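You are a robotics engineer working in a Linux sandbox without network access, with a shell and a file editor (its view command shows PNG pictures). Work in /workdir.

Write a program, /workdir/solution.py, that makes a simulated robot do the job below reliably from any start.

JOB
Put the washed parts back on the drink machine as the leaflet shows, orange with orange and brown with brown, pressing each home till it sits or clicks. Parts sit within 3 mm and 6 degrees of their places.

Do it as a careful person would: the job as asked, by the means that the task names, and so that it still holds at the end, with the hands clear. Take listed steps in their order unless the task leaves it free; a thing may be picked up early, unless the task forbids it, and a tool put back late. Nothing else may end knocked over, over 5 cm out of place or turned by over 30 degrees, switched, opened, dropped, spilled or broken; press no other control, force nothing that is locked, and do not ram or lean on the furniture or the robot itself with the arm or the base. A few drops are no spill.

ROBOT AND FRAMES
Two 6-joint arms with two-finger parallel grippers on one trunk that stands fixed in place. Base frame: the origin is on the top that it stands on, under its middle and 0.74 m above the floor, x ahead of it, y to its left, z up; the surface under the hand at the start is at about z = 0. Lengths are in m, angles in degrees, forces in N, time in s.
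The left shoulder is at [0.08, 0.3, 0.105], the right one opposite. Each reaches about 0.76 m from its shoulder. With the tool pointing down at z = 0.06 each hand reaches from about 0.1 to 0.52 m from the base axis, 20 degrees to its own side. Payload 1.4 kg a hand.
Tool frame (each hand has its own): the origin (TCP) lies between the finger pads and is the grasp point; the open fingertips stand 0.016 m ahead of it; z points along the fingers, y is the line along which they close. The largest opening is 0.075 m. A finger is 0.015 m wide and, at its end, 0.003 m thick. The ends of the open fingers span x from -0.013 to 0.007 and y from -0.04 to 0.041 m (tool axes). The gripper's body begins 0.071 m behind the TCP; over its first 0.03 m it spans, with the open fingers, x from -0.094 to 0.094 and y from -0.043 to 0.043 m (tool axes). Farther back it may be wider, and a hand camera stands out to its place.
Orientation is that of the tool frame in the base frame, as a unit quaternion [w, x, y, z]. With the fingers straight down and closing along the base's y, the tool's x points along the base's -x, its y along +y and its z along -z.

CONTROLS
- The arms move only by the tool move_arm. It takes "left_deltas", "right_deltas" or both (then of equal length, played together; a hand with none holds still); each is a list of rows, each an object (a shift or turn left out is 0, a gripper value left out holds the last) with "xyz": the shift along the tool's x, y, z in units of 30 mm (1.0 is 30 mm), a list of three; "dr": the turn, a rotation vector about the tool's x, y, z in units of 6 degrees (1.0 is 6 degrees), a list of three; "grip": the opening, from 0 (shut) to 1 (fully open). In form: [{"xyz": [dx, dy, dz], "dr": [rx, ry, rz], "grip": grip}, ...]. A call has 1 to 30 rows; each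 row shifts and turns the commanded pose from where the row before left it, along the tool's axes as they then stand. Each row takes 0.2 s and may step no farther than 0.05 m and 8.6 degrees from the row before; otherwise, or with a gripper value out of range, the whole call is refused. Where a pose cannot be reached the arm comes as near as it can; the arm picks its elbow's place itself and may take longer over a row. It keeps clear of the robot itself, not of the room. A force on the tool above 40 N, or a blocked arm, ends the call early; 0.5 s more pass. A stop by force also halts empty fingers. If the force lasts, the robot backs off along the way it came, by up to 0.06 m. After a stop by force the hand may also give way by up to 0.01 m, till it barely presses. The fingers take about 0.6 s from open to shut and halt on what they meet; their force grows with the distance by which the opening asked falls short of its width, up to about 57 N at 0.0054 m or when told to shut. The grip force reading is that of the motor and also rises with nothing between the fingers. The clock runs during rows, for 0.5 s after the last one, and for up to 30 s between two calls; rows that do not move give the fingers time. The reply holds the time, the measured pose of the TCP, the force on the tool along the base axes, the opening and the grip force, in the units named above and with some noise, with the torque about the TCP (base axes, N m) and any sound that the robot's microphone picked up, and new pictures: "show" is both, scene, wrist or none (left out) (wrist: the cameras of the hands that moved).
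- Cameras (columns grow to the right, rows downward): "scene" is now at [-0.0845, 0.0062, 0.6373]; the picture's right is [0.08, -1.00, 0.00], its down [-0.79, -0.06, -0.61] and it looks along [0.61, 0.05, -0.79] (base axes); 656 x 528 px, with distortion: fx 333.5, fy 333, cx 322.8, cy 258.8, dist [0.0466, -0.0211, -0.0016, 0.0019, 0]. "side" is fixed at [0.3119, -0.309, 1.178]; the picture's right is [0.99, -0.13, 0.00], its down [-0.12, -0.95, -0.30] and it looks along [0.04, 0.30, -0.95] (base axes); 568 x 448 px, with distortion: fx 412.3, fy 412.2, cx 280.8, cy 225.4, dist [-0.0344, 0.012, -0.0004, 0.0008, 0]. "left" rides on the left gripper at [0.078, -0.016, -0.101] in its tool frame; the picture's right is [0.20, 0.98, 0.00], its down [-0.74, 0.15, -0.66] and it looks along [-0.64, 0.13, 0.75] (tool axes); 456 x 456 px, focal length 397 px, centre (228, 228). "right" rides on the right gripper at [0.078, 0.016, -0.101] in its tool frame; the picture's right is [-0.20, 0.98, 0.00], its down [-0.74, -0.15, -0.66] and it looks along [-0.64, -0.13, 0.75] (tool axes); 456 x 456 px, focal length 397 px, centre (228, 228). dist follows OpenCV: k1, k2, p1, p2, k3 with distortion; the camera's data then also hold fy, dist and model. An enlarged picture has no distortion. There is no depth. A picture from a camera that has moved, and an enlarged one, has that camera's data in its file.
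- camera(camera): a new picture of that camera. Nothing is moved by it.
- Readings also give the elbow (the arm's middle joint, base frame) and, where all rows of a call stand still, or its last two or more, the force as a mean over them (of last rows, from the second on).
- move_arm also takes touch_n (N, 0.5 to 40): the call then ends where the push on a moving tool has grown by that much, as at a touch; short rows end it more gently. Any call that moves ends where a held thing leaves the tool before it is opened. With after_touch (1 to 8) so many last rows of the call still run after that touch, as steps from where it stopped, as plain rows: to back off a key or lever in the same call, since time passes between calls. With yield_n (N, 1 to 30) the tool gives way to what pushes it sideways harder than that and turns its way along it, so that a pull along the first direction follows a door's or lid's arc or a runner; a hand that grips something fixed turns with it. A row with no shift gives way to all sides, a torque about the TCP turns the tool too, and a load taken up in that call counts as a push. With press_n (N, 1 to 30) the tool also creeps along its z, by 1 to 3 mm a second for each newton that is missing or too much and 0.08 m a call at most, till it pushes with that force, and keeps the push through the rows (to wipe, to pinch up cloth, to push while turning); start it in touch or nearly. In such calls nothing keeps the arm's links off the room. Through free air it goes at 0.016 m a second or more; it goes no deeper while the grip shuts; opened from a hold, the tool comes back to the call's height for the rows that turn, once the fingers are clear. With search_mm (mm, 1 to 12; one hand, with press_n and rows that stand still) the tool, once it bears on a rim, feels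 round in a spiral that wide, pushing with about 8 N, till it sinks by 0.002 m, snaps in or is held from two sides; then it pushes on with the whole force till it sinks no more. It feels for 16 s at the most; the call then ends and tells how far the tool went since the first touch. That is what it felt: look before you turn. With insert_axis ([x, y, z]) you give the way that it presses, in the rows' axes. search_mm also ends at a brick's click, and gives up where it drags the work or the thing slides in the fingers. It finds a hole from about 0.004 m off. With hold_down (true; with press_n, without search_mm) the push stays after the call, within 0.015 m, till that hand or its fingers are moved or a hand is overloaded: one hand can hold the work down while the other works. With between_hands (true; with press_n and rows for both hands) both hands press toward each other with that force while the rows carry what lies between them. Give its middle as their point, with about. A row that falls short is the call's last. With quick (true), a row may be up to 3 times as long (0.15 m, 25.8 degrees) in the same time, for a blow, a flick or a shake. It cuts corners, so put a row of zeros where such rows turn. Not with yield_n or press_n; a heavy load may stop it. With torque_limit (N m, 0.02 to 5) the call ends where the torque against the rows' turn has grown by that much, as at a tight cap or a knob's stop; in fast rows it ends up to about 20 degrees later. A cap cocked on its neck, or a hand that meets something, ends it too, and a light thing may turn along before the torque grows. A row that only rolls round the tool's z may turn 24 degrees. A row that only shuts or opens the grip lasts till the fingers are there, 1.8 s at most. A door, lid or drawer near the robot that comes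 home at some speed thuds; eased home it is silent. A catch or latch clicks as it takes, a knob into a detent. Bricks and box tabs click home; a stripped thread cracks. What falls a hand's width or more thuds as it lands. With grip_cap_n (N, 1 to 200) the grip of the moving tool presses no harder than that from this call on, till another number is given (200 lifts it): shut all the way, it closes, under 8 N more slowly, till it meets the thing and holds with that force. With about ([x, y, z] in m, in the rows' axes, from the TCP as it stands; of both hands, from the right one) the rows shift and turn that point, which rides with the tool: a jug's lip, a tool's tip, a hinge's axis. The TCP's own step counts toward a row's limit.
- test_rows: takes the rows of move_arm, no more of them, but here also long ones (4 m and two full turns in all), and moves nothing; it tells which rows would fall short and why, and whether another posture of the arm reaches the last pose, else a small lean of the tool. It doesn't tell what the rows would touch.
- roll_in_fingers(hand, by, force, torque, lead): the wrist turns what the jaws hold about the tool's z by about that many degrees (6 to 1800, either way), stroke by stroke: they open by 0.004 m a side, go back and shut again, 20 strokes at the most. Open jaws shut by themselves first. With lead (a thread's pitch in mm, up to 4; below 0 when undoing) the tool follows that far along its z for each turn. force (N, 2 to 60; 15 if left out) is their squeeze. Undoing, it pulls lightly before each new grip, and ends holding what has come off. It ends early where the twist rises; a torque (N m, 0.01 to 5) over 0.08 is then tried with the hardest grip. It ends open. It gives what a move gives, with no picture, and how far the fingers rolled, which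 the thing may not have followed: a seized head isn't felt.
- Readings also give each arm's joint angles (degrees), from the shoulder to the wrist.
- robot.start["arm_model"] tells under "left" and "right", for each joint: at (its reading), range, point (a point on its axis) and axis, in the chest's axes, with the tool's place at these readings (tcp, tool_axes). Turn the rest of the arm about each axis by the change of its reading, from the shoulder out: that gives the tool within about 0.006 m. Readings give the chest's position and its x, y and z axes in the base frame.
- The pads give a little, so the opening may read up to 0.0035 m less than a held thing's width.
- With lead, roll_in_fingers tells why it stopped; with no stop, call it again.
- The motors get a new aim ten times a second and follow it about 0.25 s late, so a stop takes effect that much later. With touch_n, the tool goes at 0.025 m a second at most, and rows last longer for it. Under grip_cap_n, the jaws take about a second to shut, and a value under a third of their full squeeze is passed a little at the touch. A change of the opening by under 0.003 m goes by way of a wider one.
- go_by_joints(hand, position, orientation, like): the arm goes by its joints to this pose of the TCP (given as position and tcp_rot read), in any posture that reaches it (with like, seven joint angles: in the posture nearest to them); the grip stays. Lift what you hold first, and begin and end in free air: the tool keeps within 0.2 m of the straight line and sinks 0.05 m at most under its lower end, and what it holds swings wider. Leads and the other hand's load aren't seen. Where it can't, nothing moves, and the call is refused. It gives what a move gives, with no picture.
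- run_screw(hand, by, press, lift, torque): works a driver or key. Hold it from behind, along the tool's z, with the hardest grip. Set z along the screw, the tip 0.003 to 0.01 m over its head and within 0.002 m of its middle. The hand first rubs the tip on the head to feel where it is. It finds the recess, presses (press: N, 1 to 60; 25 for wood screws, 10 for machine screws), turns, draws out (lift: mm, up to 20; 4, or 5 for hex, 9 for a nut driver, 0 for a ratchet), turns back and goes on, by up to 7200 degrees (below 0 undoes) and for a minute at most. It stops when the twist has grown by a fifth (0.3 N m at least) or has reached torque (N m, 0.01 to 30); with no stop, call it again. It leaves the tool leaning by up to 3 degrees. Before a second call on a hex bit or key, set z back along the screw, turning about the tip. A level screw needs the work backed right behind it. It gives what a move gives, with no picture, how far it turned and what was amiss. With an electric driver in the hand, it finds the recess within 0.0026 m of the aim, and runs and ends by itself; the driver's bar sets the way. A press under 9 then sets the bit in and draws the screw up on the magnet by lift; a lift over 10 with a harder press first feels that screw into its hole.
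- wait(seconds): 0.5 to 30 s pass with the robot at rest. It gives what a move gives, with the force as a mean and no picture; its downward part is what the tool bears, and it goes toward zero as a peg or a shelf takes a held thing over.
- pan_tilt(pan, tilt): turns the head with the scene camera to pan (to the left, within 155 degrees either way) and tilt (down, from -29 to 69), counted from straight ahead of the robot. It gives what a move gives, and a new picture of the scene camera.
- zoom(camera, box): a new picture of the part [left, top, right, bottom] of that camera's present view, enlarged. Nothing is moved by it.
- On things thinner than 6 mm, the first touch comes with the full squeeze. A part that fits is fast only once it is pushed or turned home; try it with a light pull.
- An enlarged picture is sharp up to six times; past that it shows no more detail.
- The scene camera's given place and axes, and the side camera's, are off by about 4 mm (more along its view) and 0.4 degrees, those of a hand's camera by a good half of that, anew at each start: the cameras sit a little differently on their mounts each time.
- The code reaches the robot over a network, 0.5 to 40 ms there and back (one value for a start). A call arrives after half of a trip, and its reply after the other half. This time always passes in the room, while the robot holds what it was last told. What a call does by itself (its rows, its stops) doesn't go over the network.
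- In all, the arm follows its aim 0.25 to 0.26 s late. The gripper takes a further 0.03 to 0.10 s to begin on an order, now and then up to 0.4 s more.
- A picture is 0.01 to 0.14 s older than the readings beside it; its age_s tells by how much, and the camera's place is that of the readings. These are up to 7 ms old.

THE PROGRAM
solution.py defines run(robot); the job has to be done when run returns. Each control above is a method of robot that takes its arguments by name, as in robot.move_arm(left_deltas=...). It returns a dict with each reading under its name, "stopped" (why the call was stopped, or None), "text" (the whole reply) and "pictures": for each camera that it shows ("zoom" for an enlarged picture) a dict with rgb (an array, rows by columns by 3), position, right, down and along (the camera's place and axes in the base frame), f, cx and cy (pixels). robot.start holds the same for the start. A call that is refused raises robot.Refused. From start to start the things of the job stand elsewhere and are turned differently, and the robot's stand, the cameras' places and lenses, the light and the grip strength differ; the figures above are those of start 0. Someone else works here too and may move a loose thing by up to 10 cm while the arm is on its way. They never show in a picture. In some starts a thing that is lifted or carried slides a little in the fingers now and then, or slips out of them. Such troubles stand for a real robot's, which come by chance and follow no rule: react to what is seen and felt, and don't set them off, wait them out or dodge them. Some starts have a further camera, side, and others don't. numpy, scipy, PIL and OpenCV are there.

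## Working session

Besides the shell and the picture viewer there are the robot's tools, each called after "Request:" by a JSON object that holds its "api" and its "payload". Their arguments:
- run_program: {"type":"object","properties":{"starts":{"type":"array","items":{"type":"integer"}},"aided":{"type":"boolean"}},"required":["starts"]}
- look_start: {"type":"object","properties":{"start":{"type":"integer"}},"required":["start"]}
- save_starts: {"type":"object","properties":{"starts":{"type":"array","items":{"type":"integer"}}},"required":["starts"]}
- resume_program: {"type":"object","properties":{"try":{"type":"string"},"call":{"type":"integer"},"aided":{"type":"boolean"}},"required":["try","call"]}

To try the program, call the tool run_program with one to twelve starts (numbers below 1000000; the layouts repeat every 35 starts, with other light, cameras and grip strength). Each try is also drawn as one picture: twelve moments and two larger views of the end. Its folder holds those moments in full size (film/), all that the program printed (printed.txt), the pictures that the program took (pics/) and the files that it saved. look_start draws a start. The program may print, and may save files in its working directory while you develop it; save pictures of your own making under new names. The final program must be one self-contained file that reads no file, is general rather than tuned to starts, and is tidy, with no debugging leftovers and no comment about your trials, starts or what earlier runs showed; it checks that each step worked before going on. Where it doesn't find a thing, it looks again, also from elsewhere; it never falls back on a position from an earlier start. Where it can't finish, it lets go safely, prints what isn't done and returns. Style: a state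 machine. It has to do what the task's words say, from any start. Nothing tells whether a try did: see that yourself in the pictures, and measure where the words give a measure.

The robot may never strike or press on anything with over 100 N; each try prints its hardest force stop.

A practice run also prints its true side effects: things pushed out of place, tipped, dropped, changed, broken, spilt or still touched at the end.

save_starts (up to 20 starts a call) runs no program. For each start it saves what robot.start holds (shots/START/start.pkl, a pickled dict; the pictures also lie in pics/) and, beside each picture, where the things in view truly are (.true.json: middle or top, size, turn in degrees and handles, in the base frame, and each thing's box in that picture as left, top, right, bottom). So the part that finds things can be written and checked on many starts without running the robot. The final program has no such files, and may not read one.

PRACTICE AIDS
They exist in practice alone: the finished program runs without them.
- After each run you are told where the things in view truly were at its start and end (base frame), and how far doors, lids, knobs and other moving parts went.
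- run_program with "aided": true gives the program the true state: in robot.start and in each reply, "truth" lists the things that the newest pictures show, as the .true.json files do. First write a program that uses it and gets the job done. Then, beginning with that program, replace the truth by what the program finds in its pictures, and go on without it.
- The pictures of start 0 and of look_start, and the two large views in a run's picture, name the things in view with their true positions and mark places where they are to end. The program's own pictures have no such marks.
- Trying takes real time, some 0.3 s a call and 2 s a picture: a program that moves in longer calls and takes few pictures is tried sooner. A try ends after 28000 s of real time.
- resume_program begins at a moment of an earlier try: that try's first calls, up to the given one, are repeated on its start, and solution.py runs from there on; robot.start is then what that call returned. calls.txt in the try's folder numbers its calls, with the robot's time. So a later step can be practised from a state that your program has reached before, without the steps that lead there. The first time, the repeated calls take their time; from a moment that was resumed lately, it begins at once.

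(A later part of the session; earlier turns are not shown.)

```bash
cd /workdir; sed -n 330,460p src/90_job.py; cat src/85_grasps.py
```

```text
        part.placed, part.doubt = True, spread(2, 2, 2, 2, 2, 2)
        self.let_go(self.arm)
        if self.kind.shoves is not None:
            return self.shove
        part.local = part.home
        if part.kind.seat and self.seat(part).kind.shoves is not None:
            self.todo.insert(0, self.seat(part))
            return self.shove
        return self.check

    def shove(self):
        arm, part, kind = self.arm, self.part, self.kind
        opening, back = (kind.opening(kind.width), np.eye(4)) if kind.nudges else (0, shift(*-10 * kind.way))
        room = Room(arm, self.bench.obstacles(arm, part), opening)
        strains = room.strain(part.world @ back @ kind.shoves, 2) + room.strain(self.home @ kind.shoves, 2)
        if not np.isfinite(strains.min()):
            raise Trouble("no finger reaches it")
        hand = kind.shoves[strains.argmin()]
        start, goal = part.world @ back @ hand, self.home @ shift(*3 * kind.way) @ hand
        if Room(arm, self.other.bodies, opening).gaps(arm.chain.joints(np.array([start, goal]))).min() < 12 * MM:
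            self.post_watcher(start, goal)
        self.go(arm, drawn_back(start), opening)
        self.look()
        arm.approach(part.world @ back @ hand, self.way, TIPS[:1], 1.5)
        arm.grip(0)
        if not kind.nudges:
            arm.push(goal, self.way, TIPS[1], kind.forces[-1], 6)
        elif arm.width > kind.width / 2:
            arm.coax(goal, self.way, kind.nudges)
        else:
            part.placed = False
            raise Trouble("the fingers did not close on it")
        arm.grip(opening)
        arm.glide(self.home @ shift(*-20 * kind.way) @ hand)
        part.local, part.doubt, part.pressed = part.home, spread(*kind.slack) / 8, True
        self.let_go(arm)
        return self.check

    def check(self):
        part = self.part
        self.look()
        if not self.sits():
            for arm in (self.arm, self.other):
                self.post(arm, np.eye(4), self.bench.arms[-arm.side].bodies)
            self.look()
        if not self.sits():
            raise Trouble("it does not sit in its place")
        self.todo.pop(0)
        astray = motion(difference(part.home, part.local) * [1, 1, 0, 0, 0, part.kind.turns != ROUND])
        for other in self.todo:
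            if other.goes_on(part) and not other.placed:
                other.home = part.home @ astray @ inverse(part.home) @ other.home
        if self.arm.popped:
            self.arm.popped = False
            self.todo.insert(0, self.seat(part) if part.kind.nudges else part)
            self.part.pressed = False
        if self.todo and self.part.placed:
            return self.check
        self.failures, self.gate, self.misses = Counter(), 0, 0
        return self.plan if self.todo else self.finish

    def recover(self):
        part = self.part
        if self.other.held is part:
            self.arm.held = None
            self.let_go(self.arm)
            self.arm = self.other
        arm = self.arm
        if arm.held is not None and arm.holding():
            part.parent, part.local = arm.hand, part.taken
            if self.grasp.spot is None and self.near_gate():
                self.look()
                return self.advance if self.past_gate() else self.align
            self.bench.look(arm, part)
            return self.carry
        if arm.held is not None and self.near_gate():
            return self.release
        self.let_go(arm)
        if part.placed and self.bench.sight(part) > 0.25:
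            return self.shove if self.kind.shoves is not None and self.off(np.eye(4))[1] < 8 else self.plan
        return self.search

    def search(self):
        bench, part, last = self.bench, self.part, self.part.middle
        moved = bench.missing(self.todo[1:])
        self.clear_view()
        part.put(self.origin)
        bench.take_stock({})
        for other in dict.fromkeys(moved + bench.missing(self.todo[1:])):
            bench.search(other) or bench.search_all(other, "scene", bench.overview, bench.changes(other))
        doubts = self.failures["pick"] + self.failures["plan"]
        if not (doubts < 2 and bench.search(part)) and not any(bench.search_all(part, *way) for way in self.outlooks(last)):
            raise Trouble("it was not found")
        part.face_home()
        part.placed = part.astray()[0] < 15
        return self.plan

    def outlooks(self, last):
        """Cameras with the points of their views at which to seek the part, for as long as they are asked for."""
        bench = self.bench
        likely = np.array([self.part.middle, last * [1, 1, 0], carry(self.home, self.part.shape.middle)])
        yield "scene", bench.overview, [*bench.changes(self.part), *bench.overview.project(likely)]
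        for side, arm in bench.arms.items():
            for place in self.vantages(side):
                self.go(arm, place)
                bench.look(arm)
                yield arm.name, arm.view, bench.oddities(self.part, arm.view)
            self.go(arm, aside(side))

    def put_back(self):
        """Lay what is still held where it came from."""
        for arm in self.bench.arms.values():
            if arm.held is not None:
                if arm.holding() and arm.held.parent is arm.hand and not self.past_gate():
                    self.go(arm, shift(z=25) @ self.origin @ inverse(arm.held.local))
                    self.bench.look(arm, arm.held)
                    arm.glide(self.origin @ inverse(arm.held.local), 4)
                self.let_go(arm)
        return self.finish

    def finish(self):
        self.clear_view()


def run(robot):
    Job(robot).run()


# --------------------------------------------------------------------------
# Choosing a hand and a grip for a part, and a spot where it can change grips
# --------------------------------------------------------------------------

@dataclass
class Grasp:
    strain: float
    arm: Arm
    grip: np.ndarray            # the hand's pose in the part's frame
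    width: float                # of the part, between the fingers
    turn: np.ndarray = None     # how that frame is turned as the part is gripped
    spot: np.ndarray = None     # where it is taken first, if it cannot go straight home
    handed: bool = False        # whether the other hand takes it over there


def easiest(grasps, count=None):
    return sorted((grasp for grasp in grasps if np.isfinite(grasp.strain)), key=lambda grasp: grasp.strain)[:count]


class Planner:
    """Plans for one part; after setbacks its choices vary."""

    def __init__(self, bench, part, setbacks=0):
        self.bench, self.part, self.kind = bench, part, part.kind
        self.bodies = bench.standing(part)
        self.random, self.whim = np.random.default_rng(setbacks), min(0.2 * max(setbacks - 1, 0), 0.6)

    def room(self, arm, width, others=()):
        return Room(arm, [*self.bodies, *others], self.kind.opening(width))

    def lifting(self, room, hands):
        """The strain of gripping the part and lifting it."""
        return room.strain(hands) + room.strain(shift(z=15) @ hands)

    def placing(self, arm, grips, give=0):
        """The strain of putting the part in."""
        home, room = self.bench.machine.world @ self.part.home, self.room(arm, self.kind.width)
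        stations = (self.kind.before(15, arm.side), self.kind.rest)
        return sum(room.strain(home @ station @ grips, give) for station in stations)

    def lever(self, grips):
        return np.linalg.norm((grips @ PAD)[:, :2, 3] - self.part.shape.middle[:2], axis=1) * self.kind.weight * 15

    def picks(self, arm, width, grips):
        """For each of some grips, the easiest way to take hold of the part with it."""
        other, turned = self.bench.arms[-arm.side], self.kind.stances
        room = self.room(arm, width, other.bodies if other.held else ())
        strains = self.lifting(room, self.part.world @ turned[:, None] @ grips) + (turned[:, 2, 2:3] < 0.999)
        strains = (strains + self.lever(grips)) * np.exp(self.whim * self.random.normal(size=len(grips)))
        return [Grasp(strains[i, j], arm, grips[j], width, turned[i]) for j, i in enumerate(strains.argmin(0))]

    def puts(self, arm):
        """For each of the part's grips, the easiest way to put it in."""
        grips = self.kind.grips
        strains = self.placing(arm, self.kind.alike[:, None] @ grips).min(0) + (arm.side != self.part.side)
        return [Grasp(strain, arm, grip, self.kind.width) for strain, grip in zip(strains, grips)]

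    def pinches(self, arm):
        """Ways to take hold of the part that serve only to turn it."""
        for width, grips in self.kind.pinches:
            spheres = place_beads(grips, self.room(arm, width).hand)
            grips = grips[clearance(spheres, [Body("part", self.part.shape)]) > MM]
            yield from (replace(pick, strain=pick.strain + 2) for pick in self.picks(arm, width, grips))

    def grasp(self):
        """The easiest way to take the part home, straight if that is possible."""
        arms = [arm for arm in self.bench.arms.values() if arm.held is None]
        picks = [pick for arm in arms for pick in self.picks(arm, self.kind.width, self.kind.grips)]
        puts = [put for arm in arms for put in self.puts(arm)]
        best = easiest((replace(pick, strain=pick.strain + put.strain) for pick, put in zip(picks, puts)), 1)
        if not best or best[0].strain > 8:
            best = easiest(best + self.by_way_of([UPRIGHT], easiest(picks, 8), self.endings(), not self.kind.stands), 1)
        if not best or best[0].strain > 25:
            best = easiest(best + self.turned_over(picks + [pinch for arm in arms for pinch in self.pinches(arm)]), 1)
        if not best:
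            raise Trouble("no grip reaches it")
        return best[0]

    def regrasp(self, arm):
        """The way to another grip on a part that lies badly in the hand."""
        best = self.turned_over([Grasp(0, arm, inverse(self.part.local), arm.span)])
        if not best:
            raise Trouble("it lies badly in the hand")
        return best[0]

    def turned_over(self, picks):
        """A grasp that lays the part down better, or hands it over, or at least brings it out into the open."""
        picks, endings = easiest(picks), self.endings()
        picks = picks[::len(picks) // 60 + 1]
        tumbles = [UPRIGHT] * self.kind.stands + self.kind.tumbles
        return (self.by_way_of(tumbles, picks, endings, False) or self.by_way_of(None, picks, endings, True)
                or self.by_way_of([tumble for tumble in tumbles if tumble != OVER], picks, picks, False))

    def endings(self):
        """The easiest ways to put the part in, with either hand and from either of its ends."""
        levers, ends = self.lever(self.kind.grips), self.kind.stances[::max(self.kind.turns // 2, 1)]
        return easiest((replace(put, strain=put.strain + lever, grip=turned @ put.grip) for arm in self.bench.arms.values()
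                        for put, lever in zip(self.puts(arm), levers) for turned in ends), 40)

    def spots(self, tumbles, count=8000):
        """Free poses before the machine and the mats, lying on the table or else in the air, and how tight each is."""
        spots = turns(2, self.random.uniform(-np.pi, np.pi, count))
        if tumbles:
            spots[:, :2, 3] = self.random.uniform((40, -360), (240, 360), (count, 2)) * MM
            spots = spots @ np.resize([self.part.resting(tumble) for tumble in tumbles], (count, 4, 4))
        else:
            spots[:, :3, :3] = Rotation.from_quat(self.random.normal(size=(count, 4))).as_matrix()
            spots[:, :3, 3] = self.random.uniform((120, -150, 100), (260, 150, 260), (count, 3)) * MM
        beside = [body for body in self.bodies if not tumbles or body is not self.bench.table]
        gaps = clearance(place_beads(spots, outline_beads(self.part.shape, 24)), beside) / MM
        return spots[gaps > 12], 20 / (gaps[gaps > 12] - 5)

    def ease(self, grasp, spots):
        """A quick measure of how well a grasp reaches spots, clear of the joints' ends and of the table."""
        hands, chain, bulk = spots @ grasp.grip, grasp.arm.chain, self.room(grasp.arm, grasp.width).bulk
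        lowest = (hands[:, 2, :3] @ bulk[:, :3].T + hands[:, 2, 3:] - bulk[:, 3]).min(1)
        return np.minimum(chain.leeway(chain.joints(hands)), 2 * lowest / MM)

    def by_way_of(self, tumbles, picks, puts, handed):
        """The easiest of some grasps that brings the part to a spot where one of some others gets it, or none."""
        if not picks or not puts:
            return []
        spots, tight = self.spots(tumbles)
        eases = np.array([[np.max([self.ease(g, spots) for g in grasps if g.arm is arm] + [-tight], 0)
                           for arm in self.bench.arms.values()] for grasps in (picks, puts)])
        ease = np.minimum(eases[0], eases[1, ::-1] if handed else eases[1].max(0)).max(0)
        likely = np.argsort(tight + 12 / np.maximum(ease, 0.1))[:200]
        spots, tight = spots[likely], tight[likely]
        first, second = (np.array([g.strain + self.lifting(self.room(g.arm, g.width), spots @ g.grip) for g in grasps])
                         for grasps in (picks, puts))
        total = first[:, None] + second + tight + 2
        if handed:
            total[np.equal.outer([g.arm.side for g in picks], [g.arm.side for g in puts])] = np.inf
        for i, j, k in zip(*np.unravel_index(np.argsort(total.ravel())[:600], total.shape)):
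            if not handed or (np.isfinite(total[i, j, k]) and self.apart(picks[i], puts[j], spots[k])):
                return easiest([replace(picks[i], strain=total[i, j, k], spot=spots[k], handed=handed)])
        return []

    def apart(self, giver, taker, spot):
        """Whether two hands can hold the part at the same time."""
        ghost = giver.arm.ghost(giver.arm.chain.joints(spot @ giver.grip), self.kind.opening(giver.width))
        hands = spot @ taker.grip @ np.array([np.eye(4), shift(z=-35)])
        return (Room(taker.arm, ghost, self.kind.opening(taker.width)).gaps(taker.arm.chain.joints(hands)) > 5 * MM).all()
```

```bash
cd /workdir; cat src/40_vision.py; cat src/35_parts.py
```

```text
# --------------------------------------------------------------------------
# Vision: fitting the edges of the shapes to those in the pictures
# --------------------------------------------------------------------------

def camera_pose(picture):
    axes = np.array([picture["right"], picture["down"], picture["along"]], float).T
    return pose(Rotation.from_matrix(axes).as_matrix(), picture["position"])


class View(Frame):
    """A picture freed of distortion, taken by a camera that rides on a frame."""

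    def __init__(self, picture, parent):
        super().__init__(None, parent)
        self.focal = np.array([picture["f"], picture.get("fy", picture["f"])], float)
        self.centre = np.array([picture["cx"], picture["cy"]], float)
        self.rgb = np.asarray(picture["rgb"], np.float32)
        self.size = np.array(self.rgb.shape[1::-1])
        if "dist" in picture:
            lens = np.diag([*self.focal, 1.0])
            lens[:2, 2] = self.centre
            maps = cv2.initUndistortRectifyMap(lens, np.asarray(picture["dist"], float), None, lens,
                                               tuple(map(int, self.size)), cv2.CV_32FC1)
            self.rgb = cv2.remap(self.rgb, *maps, cv2.INTER_LINEAR, borderMode=cv2.BORDER_REPLICATE)
        self.slopes = {}

    def pixels(self, local):
        return local[..., :2] / np.maximum(local[..., 2:], 1e-3) * self.focal + self.centre - 0.5

    def project(self, points):
        return self.pixels(carry(inverse(self.world), points))

    def rays(self, pixels):
        flat = (pixels + 0.5 - self.centre) / self.focal
        return unit(np.c_[flat, np.ones(len(flat))]) @ self.world[:3, :3].T

    def shows(self, pixels, border=3):
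        return ((pixels >= border) & (pixels <= self.size - 1 - border)).all(-1)

    def within(self, bodies):
        """Those of some bodies that may be in the picture."""
        local = carry_each(inverse(self.world) @ np.array([body.world for body in bodies]),
                           np.array([body.shape.bounds for body in bodies]))
        scaled = local[..., :2] * self.focal + local[..., 2:] * self.centre
        beyond = np.dstack([scaled < 0, scaled > local[..., 2:] * self.size]).all(1).any(1)
        return [body for body, out in zip(bodies, beyond) if not out]

    def slope(self, blur):
        """Colour gradients across and down the picture, relative to the brightness there."""
        if blur not in self.slopes:
            smooth = cv2.GaussianBlur(self.rgb, (0, 0), blur)
            level = cv2.GaussianBlur(self.rgb.mean(2), (0, 0), 2 * blur + 3)[..., None] + 25
            parts = [cv2.Sobel(smooth, cv2.CV_32F, dx, 1 - dx) for dx in (1, 0)]
            self.slopes[blur] = np.dstack(parts) * np.float32(np.hypot(blur, 1.0) * 2.5 / 8) / level
        return self.slopes[blur]


def enlarged(robot, camera, whole, point, span):
    """A sharper picture of so many mm round a point, out of a camera's whole view."""
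    factor = np.linalg.norm(point - whole.world[:3, 3]) * whole.size[1] / whole.focal[1] / (span * MM)
    half = whole.size / np.clip(factor, 1.01, 6) / 2
    middle = np.clip(whole.project(point), half, whole.size - half)
    reply = robot.zoom(camera=camera, box=[float(v) for v in (*middle - half, *middle + half)])
    return View(reply["pictures"]["zoom"], whole.parent)


class Edges:
    """Points on the edges of a body that a view should show, and the colour step at each."""

    def __init__(self, view, body, scene, gap=5.0):
        self.view, self.body = view, body
        to_view = inverse(view.world) @ body.world
        points, ways = body.shape.edges(inverse(to_view)[:3, 3])
        local = carry(to_view, points)
        pixels = view.pixels(local)
        step = view.pixels(carry(to_view, points + ways * EDGE_STEP)) - pixels
        length = np.minimum(np.linalg.norm(step, axis=1), gap)
        due = np.diff(np.floor(np.cumsum(length) / gap), prepend=0) > 0
        index = np.flatnonzero(due & view.shows(pixels) & (local[:, 2] > 0.03))
        across = unit(step[index])[:, ::-1] * [1, -1]
        eye = view.world[:3, 3]
        sides = np.vstack([pixels[index] + across * offset for offset in (0, -0.9, 0.9)])
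        depth, normal, colour = (a.reshape(3, len(index), *a.shape[1:])
                                 for a in trace(scene, eye, view.rays(sides)))
        distance = np.linalg.norm(local[index], axis=1)
        clear = (depth[0] > distance - 0.7 * MM) & (depth[1:].min(0) > distance - 6 * MM)
        real = ((abs(depth[1] - depth[2]) > 3 * MM) | ((normal[1] * normal[2]).sum(1) < 0.85)
                | (colour[1] != colour[2]).any(1))
        tone = colour * (0.62 + 0.38 * np.clip(normal[..., 2:], -0.3, 1))
        rise = (tone[2] - tone[1]) / ((tone[2] + tone[1]).mean(1, keepdims=True) / 2 + 25)
        known = (colour[1:, :, 0] >= 0).all(0)
        signed = known & (np.linalg.norm(rise, axis=1) > 0.3)
        keep = clear & real
        self.index = index[keep]
        self.points, self.across, self.signed = points[self.index], across[keep], signed[keep]
        self.sways = body.shape.sways[:, None] * ways[self.index, None] * (abs(ways[self.index, None, :1]) > 0.99)
        tint = unit(np.where(signed[:, None], rise, 1.0))[keep]
        along = self.across[:, ::-1] * [-1, 1]
        self.probes = np.stack([(way[:, :, None] * tint[:, None]).reshape(-1, 6)
                                for way in (self.across, along)], -1).astype(np.float32)
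        self.metres = distance[keep] / view.focal[0]

    def __len__(self):
        return len(self.points)

    def local(self):
        return carry(inverse(self.view.world) @ self.body.world, self.points)

    def contrast(self, slopes):
        """How well gradients (for each point, sway and trial) agree with the expected edges."""
        both = slopes.reshape(len(self), -1, 6) @ self.probes
        rise = both[..., 0]
        rise = np.maximum(rise, -rise * np.where(self.signed, 0.2, 1.0).astype(np.float32)[:, None])
        return np.maximum(rise - 0.7 * abs(both[..., 1]), 0).reshape(*self.sways.shape[:2], -1).max(1)

    def match(self, reach):
        """The likeliest edge within reach of each point: its pixel and its strength."""
        blur = 1.0 if reach < 6 else 1.6
        offsets = np.arange(-np.ceil(reach) - 1, np.ceil(reach) + 1.1, 0.5 if reach < 6 else 1.0)
        pixels = self.view.pixels(self.local())
        swayed = self.view.project(carry(self.body.world, self.points[:, None] + self.sways))
        grid = (swayed[:, :, None] + offsets[:, None] * self.across[:, None, None]).astype(np.float32)
        rise = self.contrast(cv2.remap(self.view.slope(blur), grid.reshape(len(self), -1, 2), None, cv2.INTER_LINEAR))
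        before, middle, after = rise[:, :-2], rise[:, 1:-1], rise[:, 2:]
        merit = strength(middle) * ((middle >= before) & (middle > after))
        best = (merit * np.exp(-(offsets[1:-1] / reach) ** 2 * 1.5)).argmax(1)
        rows = np.arange(len(self))
        before, middle, after = before[rows, best], middle[rows, best], after[rows, best]
        fine = np.clip((before - after) / (2 * np.minimum(before + after - 2 * middle, -1e-6)), -0.5, 0.5)
        offset = offsets[1:-1][best] + fine * (offsets[1] - offsets[0])
        return pixels + offset[:, None] * self.across, merit[rows, best]

    def misses(self, targets):
        return ((targets - self.view.pixels(self.local())) * self.across).sum(1)

    def jacobian(self, frame):
        """How each point moves across its edge as a frame moves along its own axes."""
        sign = self.body.rides_on(frame) - self.view.rides_on(frame)
        if not sign:
            return np.zeros((len(self), 6))
        local = self.local()
        scaled = self.across * self.view.focal / local[:, 2:]
        push = np.c_[scaled, -(scaled * local[:, :2]).sum(1) / local[:, 2]]
        to_frame = inverse(frame.world) @ self.view.world
        push = push @ to_frame[:3, :3].T
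        return sign * np.c_[push, np.cross(carry(to_frame, local), push)]

    def agreement(self):
        """Per point, from 0 to 1: is there an edge just where it is expected?"""
        targets, merit = self.match(2.5)
        return merit * np.exp(-0.5 * (self.misses(targets) / np.hypot(0.9, 0.4 * MM / self.metres)) ** 2)


def strength(rise):
    return rise * rise / (rise * rise + 0.01)


def edge_sets(views, bodies, scene, gap=5.0):
    sets = []
    for view in views:
        shown = view.within(scene)
        sets += [Edges(view, body, shown, gap) for body in bodies if body in shown]
    return [edges for edges in sets if len(edges) > 2]


def agreement(sets):
    """The share of expected edges that are there; a few points count for less."""
    return float(sum(edges.agreement().sum() for edges in sets) / (sum(map(len, sets)) + 8))


def refine(sets, priors, reaches):
    """Move the frames in priors {frame: (expected pose, covariance)} till the edges lie on the pictures' own.

    Returns the covariance that remains for each frame."""
    frames = list(priors)
    stiffness = np.linalg.inv(block_diag(*(priors[frame][1] for frame in frames)))
    for reach in reaches:
        matches = [edges.match(reach) for edges in sets]
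        for _ in range(2):
            normal = stiffness.copy()
            pull = stiffness @ np.concatenate([difference(frame.local, priors[frame][0]) for frame in frames])
            for edges, (targets, merit) in zip(sets, matches):
                miss = edges.misses(targets)
                noise = np.hypot(0.6, 0.25 * MM / edges.metres)
                weight = merit / (1 + (miss / np.maximum(noise, reach / 3)) ** 2) ** 2 / noise ** 2 / 3
                jacobian = np.hstack([edges.jacobian(frame) for frame in frames])
                normal += jacobian.T @ (jacobian * weight[:, None])
                pull += jacobian.T @ (weight * miss)
            for frame, step in zip(frames, np.linalg.solve(normal, pull).reshape(-1, 6)):
                frame.local = frame.local @ motion(step)
    left = np.linalg.inv(normal)
    return {frame: left[6 * i:6 * i + 6, 6 * i:6 * i + 6] for i, frame in enumerate(frames)}


def lattice(x=None, y=None, z=None, roll=None, pitch=None, yaw=None):
    """All motions on a grid: a (limit, step) for each shift (mm) and turn (degrees) that varies."""
    axes = [np.arange(-int(r[0] / r[1]), int(r[0] / r[1]) + 1) * r[1] if r else [0.0]
            for r in (x, y, z, roll, pitch, yaw)]
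    twists = np.stack(np.meshgrid(*axes, indexing="ij"), -1)
    moves = np.tile(np.eye(4), (*twists.shape[:-1], 1, 1))
    turned = Rotation.from_rotvec(twists[..., 3:].reshape(-1, 3) * DEG).as_matrix()
    moves[..., :3, :3] = turned.reshape(*twists.shape[:-1], 3, 3)
    moves[..., :3, 3] = twists[..., :3] * MM
    return moves


def sweep(sets, frame, grid, blur, count):
    """The best few poses of a frame, out of a grid of motions, that meet more edges than their neighbours."""
    trials = grid.reshape(-1, 4, 4)
    total = np.zeros(len(trials))
    for edges in sets:
        view = edges.view
        if edges.body.rides_on(frame) == view.rides_on(frame):
            continue
        moves = trials if edges.body.rides_on(frame) else np.linalg.inv(trials)
        moves = (inverse(view.world) @ frame.world @ moves @ inverse(frame.world) @ edges.body.world)
        points = (edges.points[:, None] + edges.sways).reshape(-1, 3)
        points = np.c_[points, np.ones(len(points))].astype(np.float32)
        slopes = view.slope(blur).reshape(-1, 6)
        for first in range(0, len(trials), 1000):
            some = moves[first:first + 1000, :3].astype(np.float32)
            pixels = view.pixels((points @ some.reshape(-1, 4).T).reshape(len(edges), -1, len(some), 3))
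            cells = np.clip(pixels + 0.5, 0, view.size - 1).astype(np.int32)
            merit = strength(edges.contrast(slopes[cells[..., 1] * view.size[0] + cells[..., 0]]) / 2)
            total[first:first + 1000] += np.where(view.shows(pixels[:, 0], 0), merit, 0.15).sum(0)
    peaks = np.flatnonzero(total == maximum_filter(total.reshape(grid.shape[:-2]), 3).ravel())
    return [{frame: frame.local @ trials[peak]} for peak in peaks[np.argsort(-total[peaks])[:count]]]


def poses_of(frames):
    return {frame: frame.local for frame in frames}


def assume(poses):
    for frame, local in poses.items():
        frame.local = local


def settle_on(views, bodies, scene, priors, starts, gap=7.0):
    """Refine from each of some starts {frame: pose}, and keep the outcome that agrees best.

    Returns how well it agrees, and the covariances that remain."""
    before, outcomes = poses_of(priors), []
    for start in starts:
        assume({**before, **start})
        sets = edge_sets(views, bodies, scene, gap)
        left = refine(sets, priors, (9, 7, 5, 3))
        outcomes.append((agreement(sets), left, poses_of(priors)))
    score, left, best = max(outcomes, key=lambda outcome: outcome[0])
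    assume(best)
    return score, left


def likeness(view, body, scene):
    """How much of a body's outline is filled with its own colours, in the light that its surroundings show."""
    corners = view.project(carry(body.world, body.shape.bounds))
    pixels = np.array(list(product(*np.linspace(corners.min(0) - 8, corners.max(0) + 8, 36).T)))
    pixels = pixels[view.shows(pixels)]
    (depth, _, colour), alone = (trace(bodies, view.world[:3, 3], view.rays(pixels)) for bodies in (scene, [body]))
    known = colour[:, 0] >= 0
    own, around = known & (alone[0] == depth), known & (alone[0] > depth)
    if own.sum() < 8 or around.sum() < 8:
        return 0.0
    column, row = pixels.round().astype(int).T
    cast = np.log((view.rgb[row, column] + 15) / (colour + 15))
    cast = cast[own] - np.median(cast[around], axis=0)
    shiny = (colour[own] == STEEL).all(1)
    return float(np.mean((np.ptp(cast, axis=1) < 0.4) & (shiny | (abs(cast.mean(1) + 0.15) < 0.75))))


def painted(view, bodies):
    """A coarse picture of some bodies: their colours, and where they are."""
    columns, rows = np.meshgrid(*(np.arange(1, size, 3) for size in view.size))
    depth, _, colour = trace(bodies, view.world[:3, 3], view.rays(np.c_[columns.ravel(), rows.ravel()]))
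    picture = np.c_[colour, depth < FAR].reshape(*rows.shape, 4).astype(np.float32)
    return cv2.resize(picture, tuple(map(int, view.size)), interpolation=cv2.INTER_NEAREST)


def covered(view, bodies, border):
    return maximum_filter(painted(view, bodies)[..., 3], 2 * border + 1).astype(np.uint8)


def shades(rgb):
    return np.log(cv2.GaussianBlur(rgb.astype(np.float32), (0, 0), 1) + 15)


# --------------------------------------------------------------------------
# The parts: where each lies, where it belongs, and how it is held
# --------------------------------------------------------------------------

PAD = shift(-3, 0, 7)
TIPS = np.array([(6, 0, 16), (-8, 0, 16), (-31, 0, -13)]) * MM
WIDEST = 75.0
DOWN, AHEAD = np.array([0.0, 0.0, -1.0]), np.array([1.0, 0.0, 0.0])


def holds(xs, lows, pitches, ys=(0,), yaws=(0,), rolls=(0,)):
    """Poses of the hand on a part: the pads at x and y, the fingertips as low as given, the hand leaning."""
    result = []
    for x, y, low, yaw, pitch, roll in product(xs, ys, lows, yaws, pitches, rolls):
        hand = hand_at(0, 0, 0, yaw, pitch)
        hand[:3, 3] = np.array([x, y, low]) * MM - [*carry(hand, PAD[:3, 3])[:2], carry(hand, TIPS)[:, 2].min()]
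        result.append(spin(x=roll) @ hand)
    return np.array(result)


def all_round(axis, *points):
    """Poses of the hand from every side, closing along an axis on one of some points, deep in the pads or at the tips."""
    across = {"x": spin(z=90), "y": np.eye(4), "z": spin(x=90)}[axis]
    return np.array([shift(*point) @ across @ spin(y=pitch) @ spin(z=roll) @ shift(2, 0, -depth)
                     for point, pitch, roll, depth in product(points, range(0, 360, 15), (0, 180), (7, 11, 14.7))])


def corners(xs, y):
    return [(x, s * y, 0) for x in xs for s in SIDES]


@dataclass
class Gate:
    """Where a part meets an opening on its way home."""
    place: np.ndarray           # the part's pose there, from its home
    leads: list                 # the points of it (mm) that have to find the opening
    cant: tuple = None          # by how much one near corner dips, sideways and lengthwise, to go in first
    force: float = 0            # that it takes to get in, where a touch is not enough
    depth: float = 6            # how far (mm) it is taken in before the next look

    def stations(self, way, side):
        """The part's poses from the opening on; a canted one slides into a corner before it is levelled."""
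        deep = self.depth * way
        if not self.cant:
            return [self.place, shift(*deep) @ self.place]
        corner = min(self.leads, key=lambda lead: lead[0] - side * lead[1])
        canted = self.place @ tilt(corner, -side * self.cant[0], -self.cant[1])
        inward = 3.5 * np.array([1, -side, 0])
        return [shift(*inward) @ canted, shift(*deep + inward) @ canted,
                shift(*deep - 1.4 * inward) @ canted, shift(*deep - 1.2 * inward) @ self.place]


@dataclass
class Kind:
    """What is known of a sort of part (mm, degrees, N)."""
    name: str
    shape: callable
    stand: tuple                # its usual place on the left mat; the right one is a mirror image
    home: tuple                 # its place on the machine, likewise, and its turn there
    width: float                # between the fingers
    grips: np.ndarray           # poses of the hand with which it can be put in
    gates: list
    tumbles: list               # the turns (about x and y) in which it can come to lie when it falls
    pinches: list               # further widths and poses of the hand, to turn it over with
    sides: tuple = SIDES        # the mats that have one
    seat: str = None            # the part that it goes on, if not the machine itself
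    turns: int = 1              # in how many turns about the upright it looks the same
    spare: float = 16           # how much wider than it the fingers open
    weight: float = 0.3
    forces: tuple = (15, 22)    # that press it home, tried one after the other
    clicks: bool = False
    level: bool = False         # whether it goes in from the front, not from above
    rest: np.ndarray = None     # its pose, from its home, where it is let go
    shoves: np.ndarray = None   # poses of the hand that push it on from there, shut or holding its end
    nudges: tuple = ()          # how far its end is moved sideways and up to clear a sill, try by try
    slack: tuple = (8, 6, 6, 8, 8, 4)   # how far it can be from its home once it is in
    play: tuple = (0,)          # how it can lean where it stands
    stands: bool = True         # whether it stands safely on the table by itself

    def __post_init__(self):
        self.way = AHEAD if self.level else DOWN
        self.rest = np.eye(4) if self.rest is None else self.rest
        self.alike = np.array([spin(z=360 * i / self.turns) for i in range(self.turns)])
        self.stances = np.array([spin(x=angle) @ turned for angle in self.play for turned in self.alike])

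    def opening(self, width):
        return min(width + self.spare, WIDEST)

    def stations(self, side, gate=0):
        return self.gates[gate].stations(self.way, side)

    def before(self, distance, side, gate=0):
        """Its pose so far before a gate, in the hand on a side."""
        return shift(*-distance * self.way) @ self.stations(side, gate)[0]


ROUND = 24
UPRIGHT, OVER = (0, 0), (0, 180)
NOSE_UP = tilt((-43.6, 0, 0), y=-10)
KINDS = [
    Kind("pan", pan_shape, (140.5, -9.5, 8), (-11.2, 0, 8, 0), 2.4,
         holds([-46.3], [4.5], range(0, 41, 10), range(-60, 61, 20), (90, -90)),
         [Gate(shift(-107, 0, 3), corners([47.5], 95))], [OVER], [(2.4, all_round("y", (0, 93.8, 14)))],
         sides=(LEFT,), turns=2, spare=14, forces=(1, 4, 7), level=True, rest=shift(-45),
         shoves=holds([-57], [3], (40, 45, 50), (-20, 0, 20), range(-45, 46, 15), (-15, 0, 15))),
    Kind("grille", grille_shape, (140, 22, 8), (-11.2, 0, 18.2, 0), 2.8, holds((-33, -20, 0, 20), [7], range(0, 51, 5)),
         [Gate(shift(z=7.2) @ NOSE_UP, corners([-43.6], 91), (4, 0))], [(169, 0)],
         [(2.8, all_round("y", (0, 0, 14))), (3, all_round("z", (0, 86, 1.5), (38, 60, 1.5), (-38, 60, 1.5)))],
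         sides=(RIGHT,), seat="pan", turns=2, spare=12, forces=(2, 4), rest=shift(-4) @ NOSE_UP),
    Kind("nozzle", nozzle_shape, (-140, 57, 9), (0, 50, 104.2, 0), 26.6, holds([0], [22.5], range(0, 56, 5)),
         [Gate(shift(z=20.6), [(0, 0, 0)])], [OVER, (0, 70)], [(26.6, all_round("y", (0, 0, 26), (0, 0, 21)))],
         turns=ROUND, forces=(20, 28), clicks=True, stands=False),
    Kind("funnel", funnel_shape, (-140, -10, 9), (0, 50, 129, 0), 53.8, holds([0], [22], range(0, 46, 5)),
         [Gate(shift(z=7), [(0, 0, 0)])], [OVER, (0, 48), (0, 90)], [(53.8, all_round("y", (0, 0, 30), (0, 0, 24)))],
         seat="nozzle", turns=ROUND, forces=(22, 28), stands=False),
    Kind("trap", trap_shape, (-135, -93, 8), (0, 50, 160.5, 0), 53.8, holds([0], [6], range(0, 46, 5)),
         [Gate(shift(z=5), corners(both(16), 16))], [OVER, (0, 90)], [(53.8, all_round("y", (0, 0, 9.8), (0, 0, 6)))],
         seat="funnel", turns=ROUND),
    Kind("canister", canister_shape, (0, 0, 8), (86.3, 50, 172.2, 0), 56, holds([10], (45, 58), range(10, 61, 5)),
         [Gate(shift(z=6.3), corners((-40, 70), 28))], [(90, 0), (-90, 0), OVER, (0, 90)],
         [(56, all_round("y", (10, 0, 25), (10, 0, 55), (-20, 0, 40))),
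          (2.9, all_round("x", (68.1, 0, 72), (-38.7, 0, 72))), (36.5, all_round("z", (-64, 0, 27)))],
         spare=19, weight=2, clicks=True),
    Kind("auger", auger_shape, (0, -73, 23), (77, 50, 195.5, 0), 14.8,
         holds([-64], [-5], range(10, 51, 5), rolls=range(-45, 46, 15)), [Gate(shift(-137), [(75, 0, 0)], depth=9)],
         [], [(14.8, all_round("y", (-64, 0, 0))), (13.4, all_round("y", (-10, 0, 0), (40, 0, 0)))],
         seat="canister", spare=14, forces=(1, 3), level=True, rest=shift(-18), slack=(10, 0.5, 0.5, 0.1, 0.3, 0.3),
         shoves=holds([-74], [-8], (40, 50, 60), rolls=range(-30, 31, 15)), play=(0, -15, 15, -30, 30),
         nudges=((0, 1.3), (0, 2), (-0.9, 1.4), (0.9, 1.4), (0, 0.6), (-1.6, 2), (1.6, 2), (0, 2.8))),
    Kind("chute", chute_shape, (-138, 130, 8), (16.4, 50, 178.9, 0), 40.8, holds((-15, -7), (14, 26), range(-25, 61, 5)),
         [Gate(shift(-1.2, 0, 38.3), corners([-5], 19)), Gate(shift(z=9.4), [(14.8, 0, 29)])],
         [OVER, (90, 0), (-90, 0), (0, -90), (0, 70)],
         [(40.8, all_round("y", (-7, 0, 22))), (49.6, all_round("x", (0, 0, 39))),
          (42.9, all_round("z", (-23, 0, 21.5), (-7, 19, 21.5), (-7, -19, 21.5)))],
         seat="canister", forces=(4, 7, 10, 14), clicks=True),
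    Kind("lid", lid_shape, (5, 97, 8), (101, 50, 247.2, 0), 13, holds((-14, 0), (10, 13), range(0, 56, 5)),
         [Gate(shift(z=5), corners(both(50.8), 23.9), force=5)], [OVER, (151, 0)],
         [(13, all_round("y", (0, 0, 15))), (57.4, all_round("y", (44, 0, 6.5))), (8, all_round("z", (42, 0, 4), (38, 17, 4)))],
         seat="canister", turns=2, clicks=True),
    Kind("panel", panel_shape, (25, -113, 8), (-37.6, 0, 125.4, -90), 5,
         holds((-85, -75, 30, 60, 85), [40], range(0, 61, 10)), [Gate(shift(z=34.6), corners([-100, 100], 0), depth=8.7)],
         [(90, 0), (-90, 0)], [(54.8, all_round("z", (-30, 0, 27.4), (0, 0, 27.4), (30, 0, 27.4)))],
         sides=(RIGHT,), spare=10, weight=0.6, forces=(4, 8), play=(0, -6, 6), stands=False),
]


class Part(Body):
    def __init__(self, kind, side, mat):
        mirror = np.array([1, side, 1])
        super().__init__(kind.name, kind.shape(side), shift(*kind.stand * mirror), mat)
        self.kind, self.side = kind, side
        self.doubt = lying(2, 3)
        self.taken = None       # its pose in the hand, as last made sure of
        self.clear = 1.0        # how well it was then seen
        self.placed = False     # whether it has been let go on the machine
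        self.pressed = False    # whether it has been pressed home
        self.home = shift(*kind.home[:3] * mirror) @ spin(z=kind.home[3])
        self.title = f"{NAMES[side]} {kind.name}" if len(kind.sides) > 1 else kind.name
        self.size = np.linalg.norm(self.shape.high - self.shape.low) / MM
        self.turn_step = min(300 / self.size, 5)

    def resting(self, tumble):
        """Its pose when it lies in some way on a level, with its middle over the origin."""
        rest = spin(*tumble)
        return pose(None, [*-carry(rest, self.shape.middle)[:2], -carry(rest, self.shape.points)[:, 2].min()]) @ rest

    def rests(self):
        """All the ways in which it can lie, some way apart."""
        return [spin(z=yaw) @ self.resting(tumble) for tumble in (UPRIGHT, *self.kind.tumbles)
                for yaw in range(0, 360 // self.kind.turns if tumble in (UPRIGHT, OVER) else 360, 30)]

    def lay(self, rest):
        """Take it to lie on a level as in some pose, but where it is and turned as it is about the upright."""
        rest = spin(z=heading(self.world @ inverse(rest))) @ rest
        self.put(pose(None, (self.middle - carry(rest, self.shape.middle)) * [1, 1, 0]) @ rest)
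        self.doubt = lying(2, 2) if lean(rest) < 1 else spread(3, 3, 3, 3, 3, 3)

    def slide(self):
        """Take it to have slid to where it is seen in the hand, as far as the flat pads allow."""
        slip = difference(PAD, self.local @ inverse(self.taken) @ PAD) * [1, 0, 1, 0, 1, 0]
        self.taken = PAD @ motion(slip) @ inverse(PAD) @ self.taken

    def goes_on(self, other):
        return self.kind.seat == other.name and (self.side == other.side or len(other.kind.sides) == 1)

    def face_home(self):
        """Of the poses in which it looks the same, take the one nearest to that at its home."""
        self.local = max(self.local @ self.kind.alike, key=lambda local: np.trace(local[:3, :3].T @ self.home[:3, :3]))

    def astray(self):
        """How far it is from its home, in mm and in degrees."""
        between = inverse(self.home) @ self.local
        angle = lean(between) if self.kind.turns == ROUND else np.linalg.norm(turn_vector(between[:3, :3])) / DEG
        return np.linalg.norm(carry(between, self.shape.middle) - self.shape.middle) / MM, angle
```

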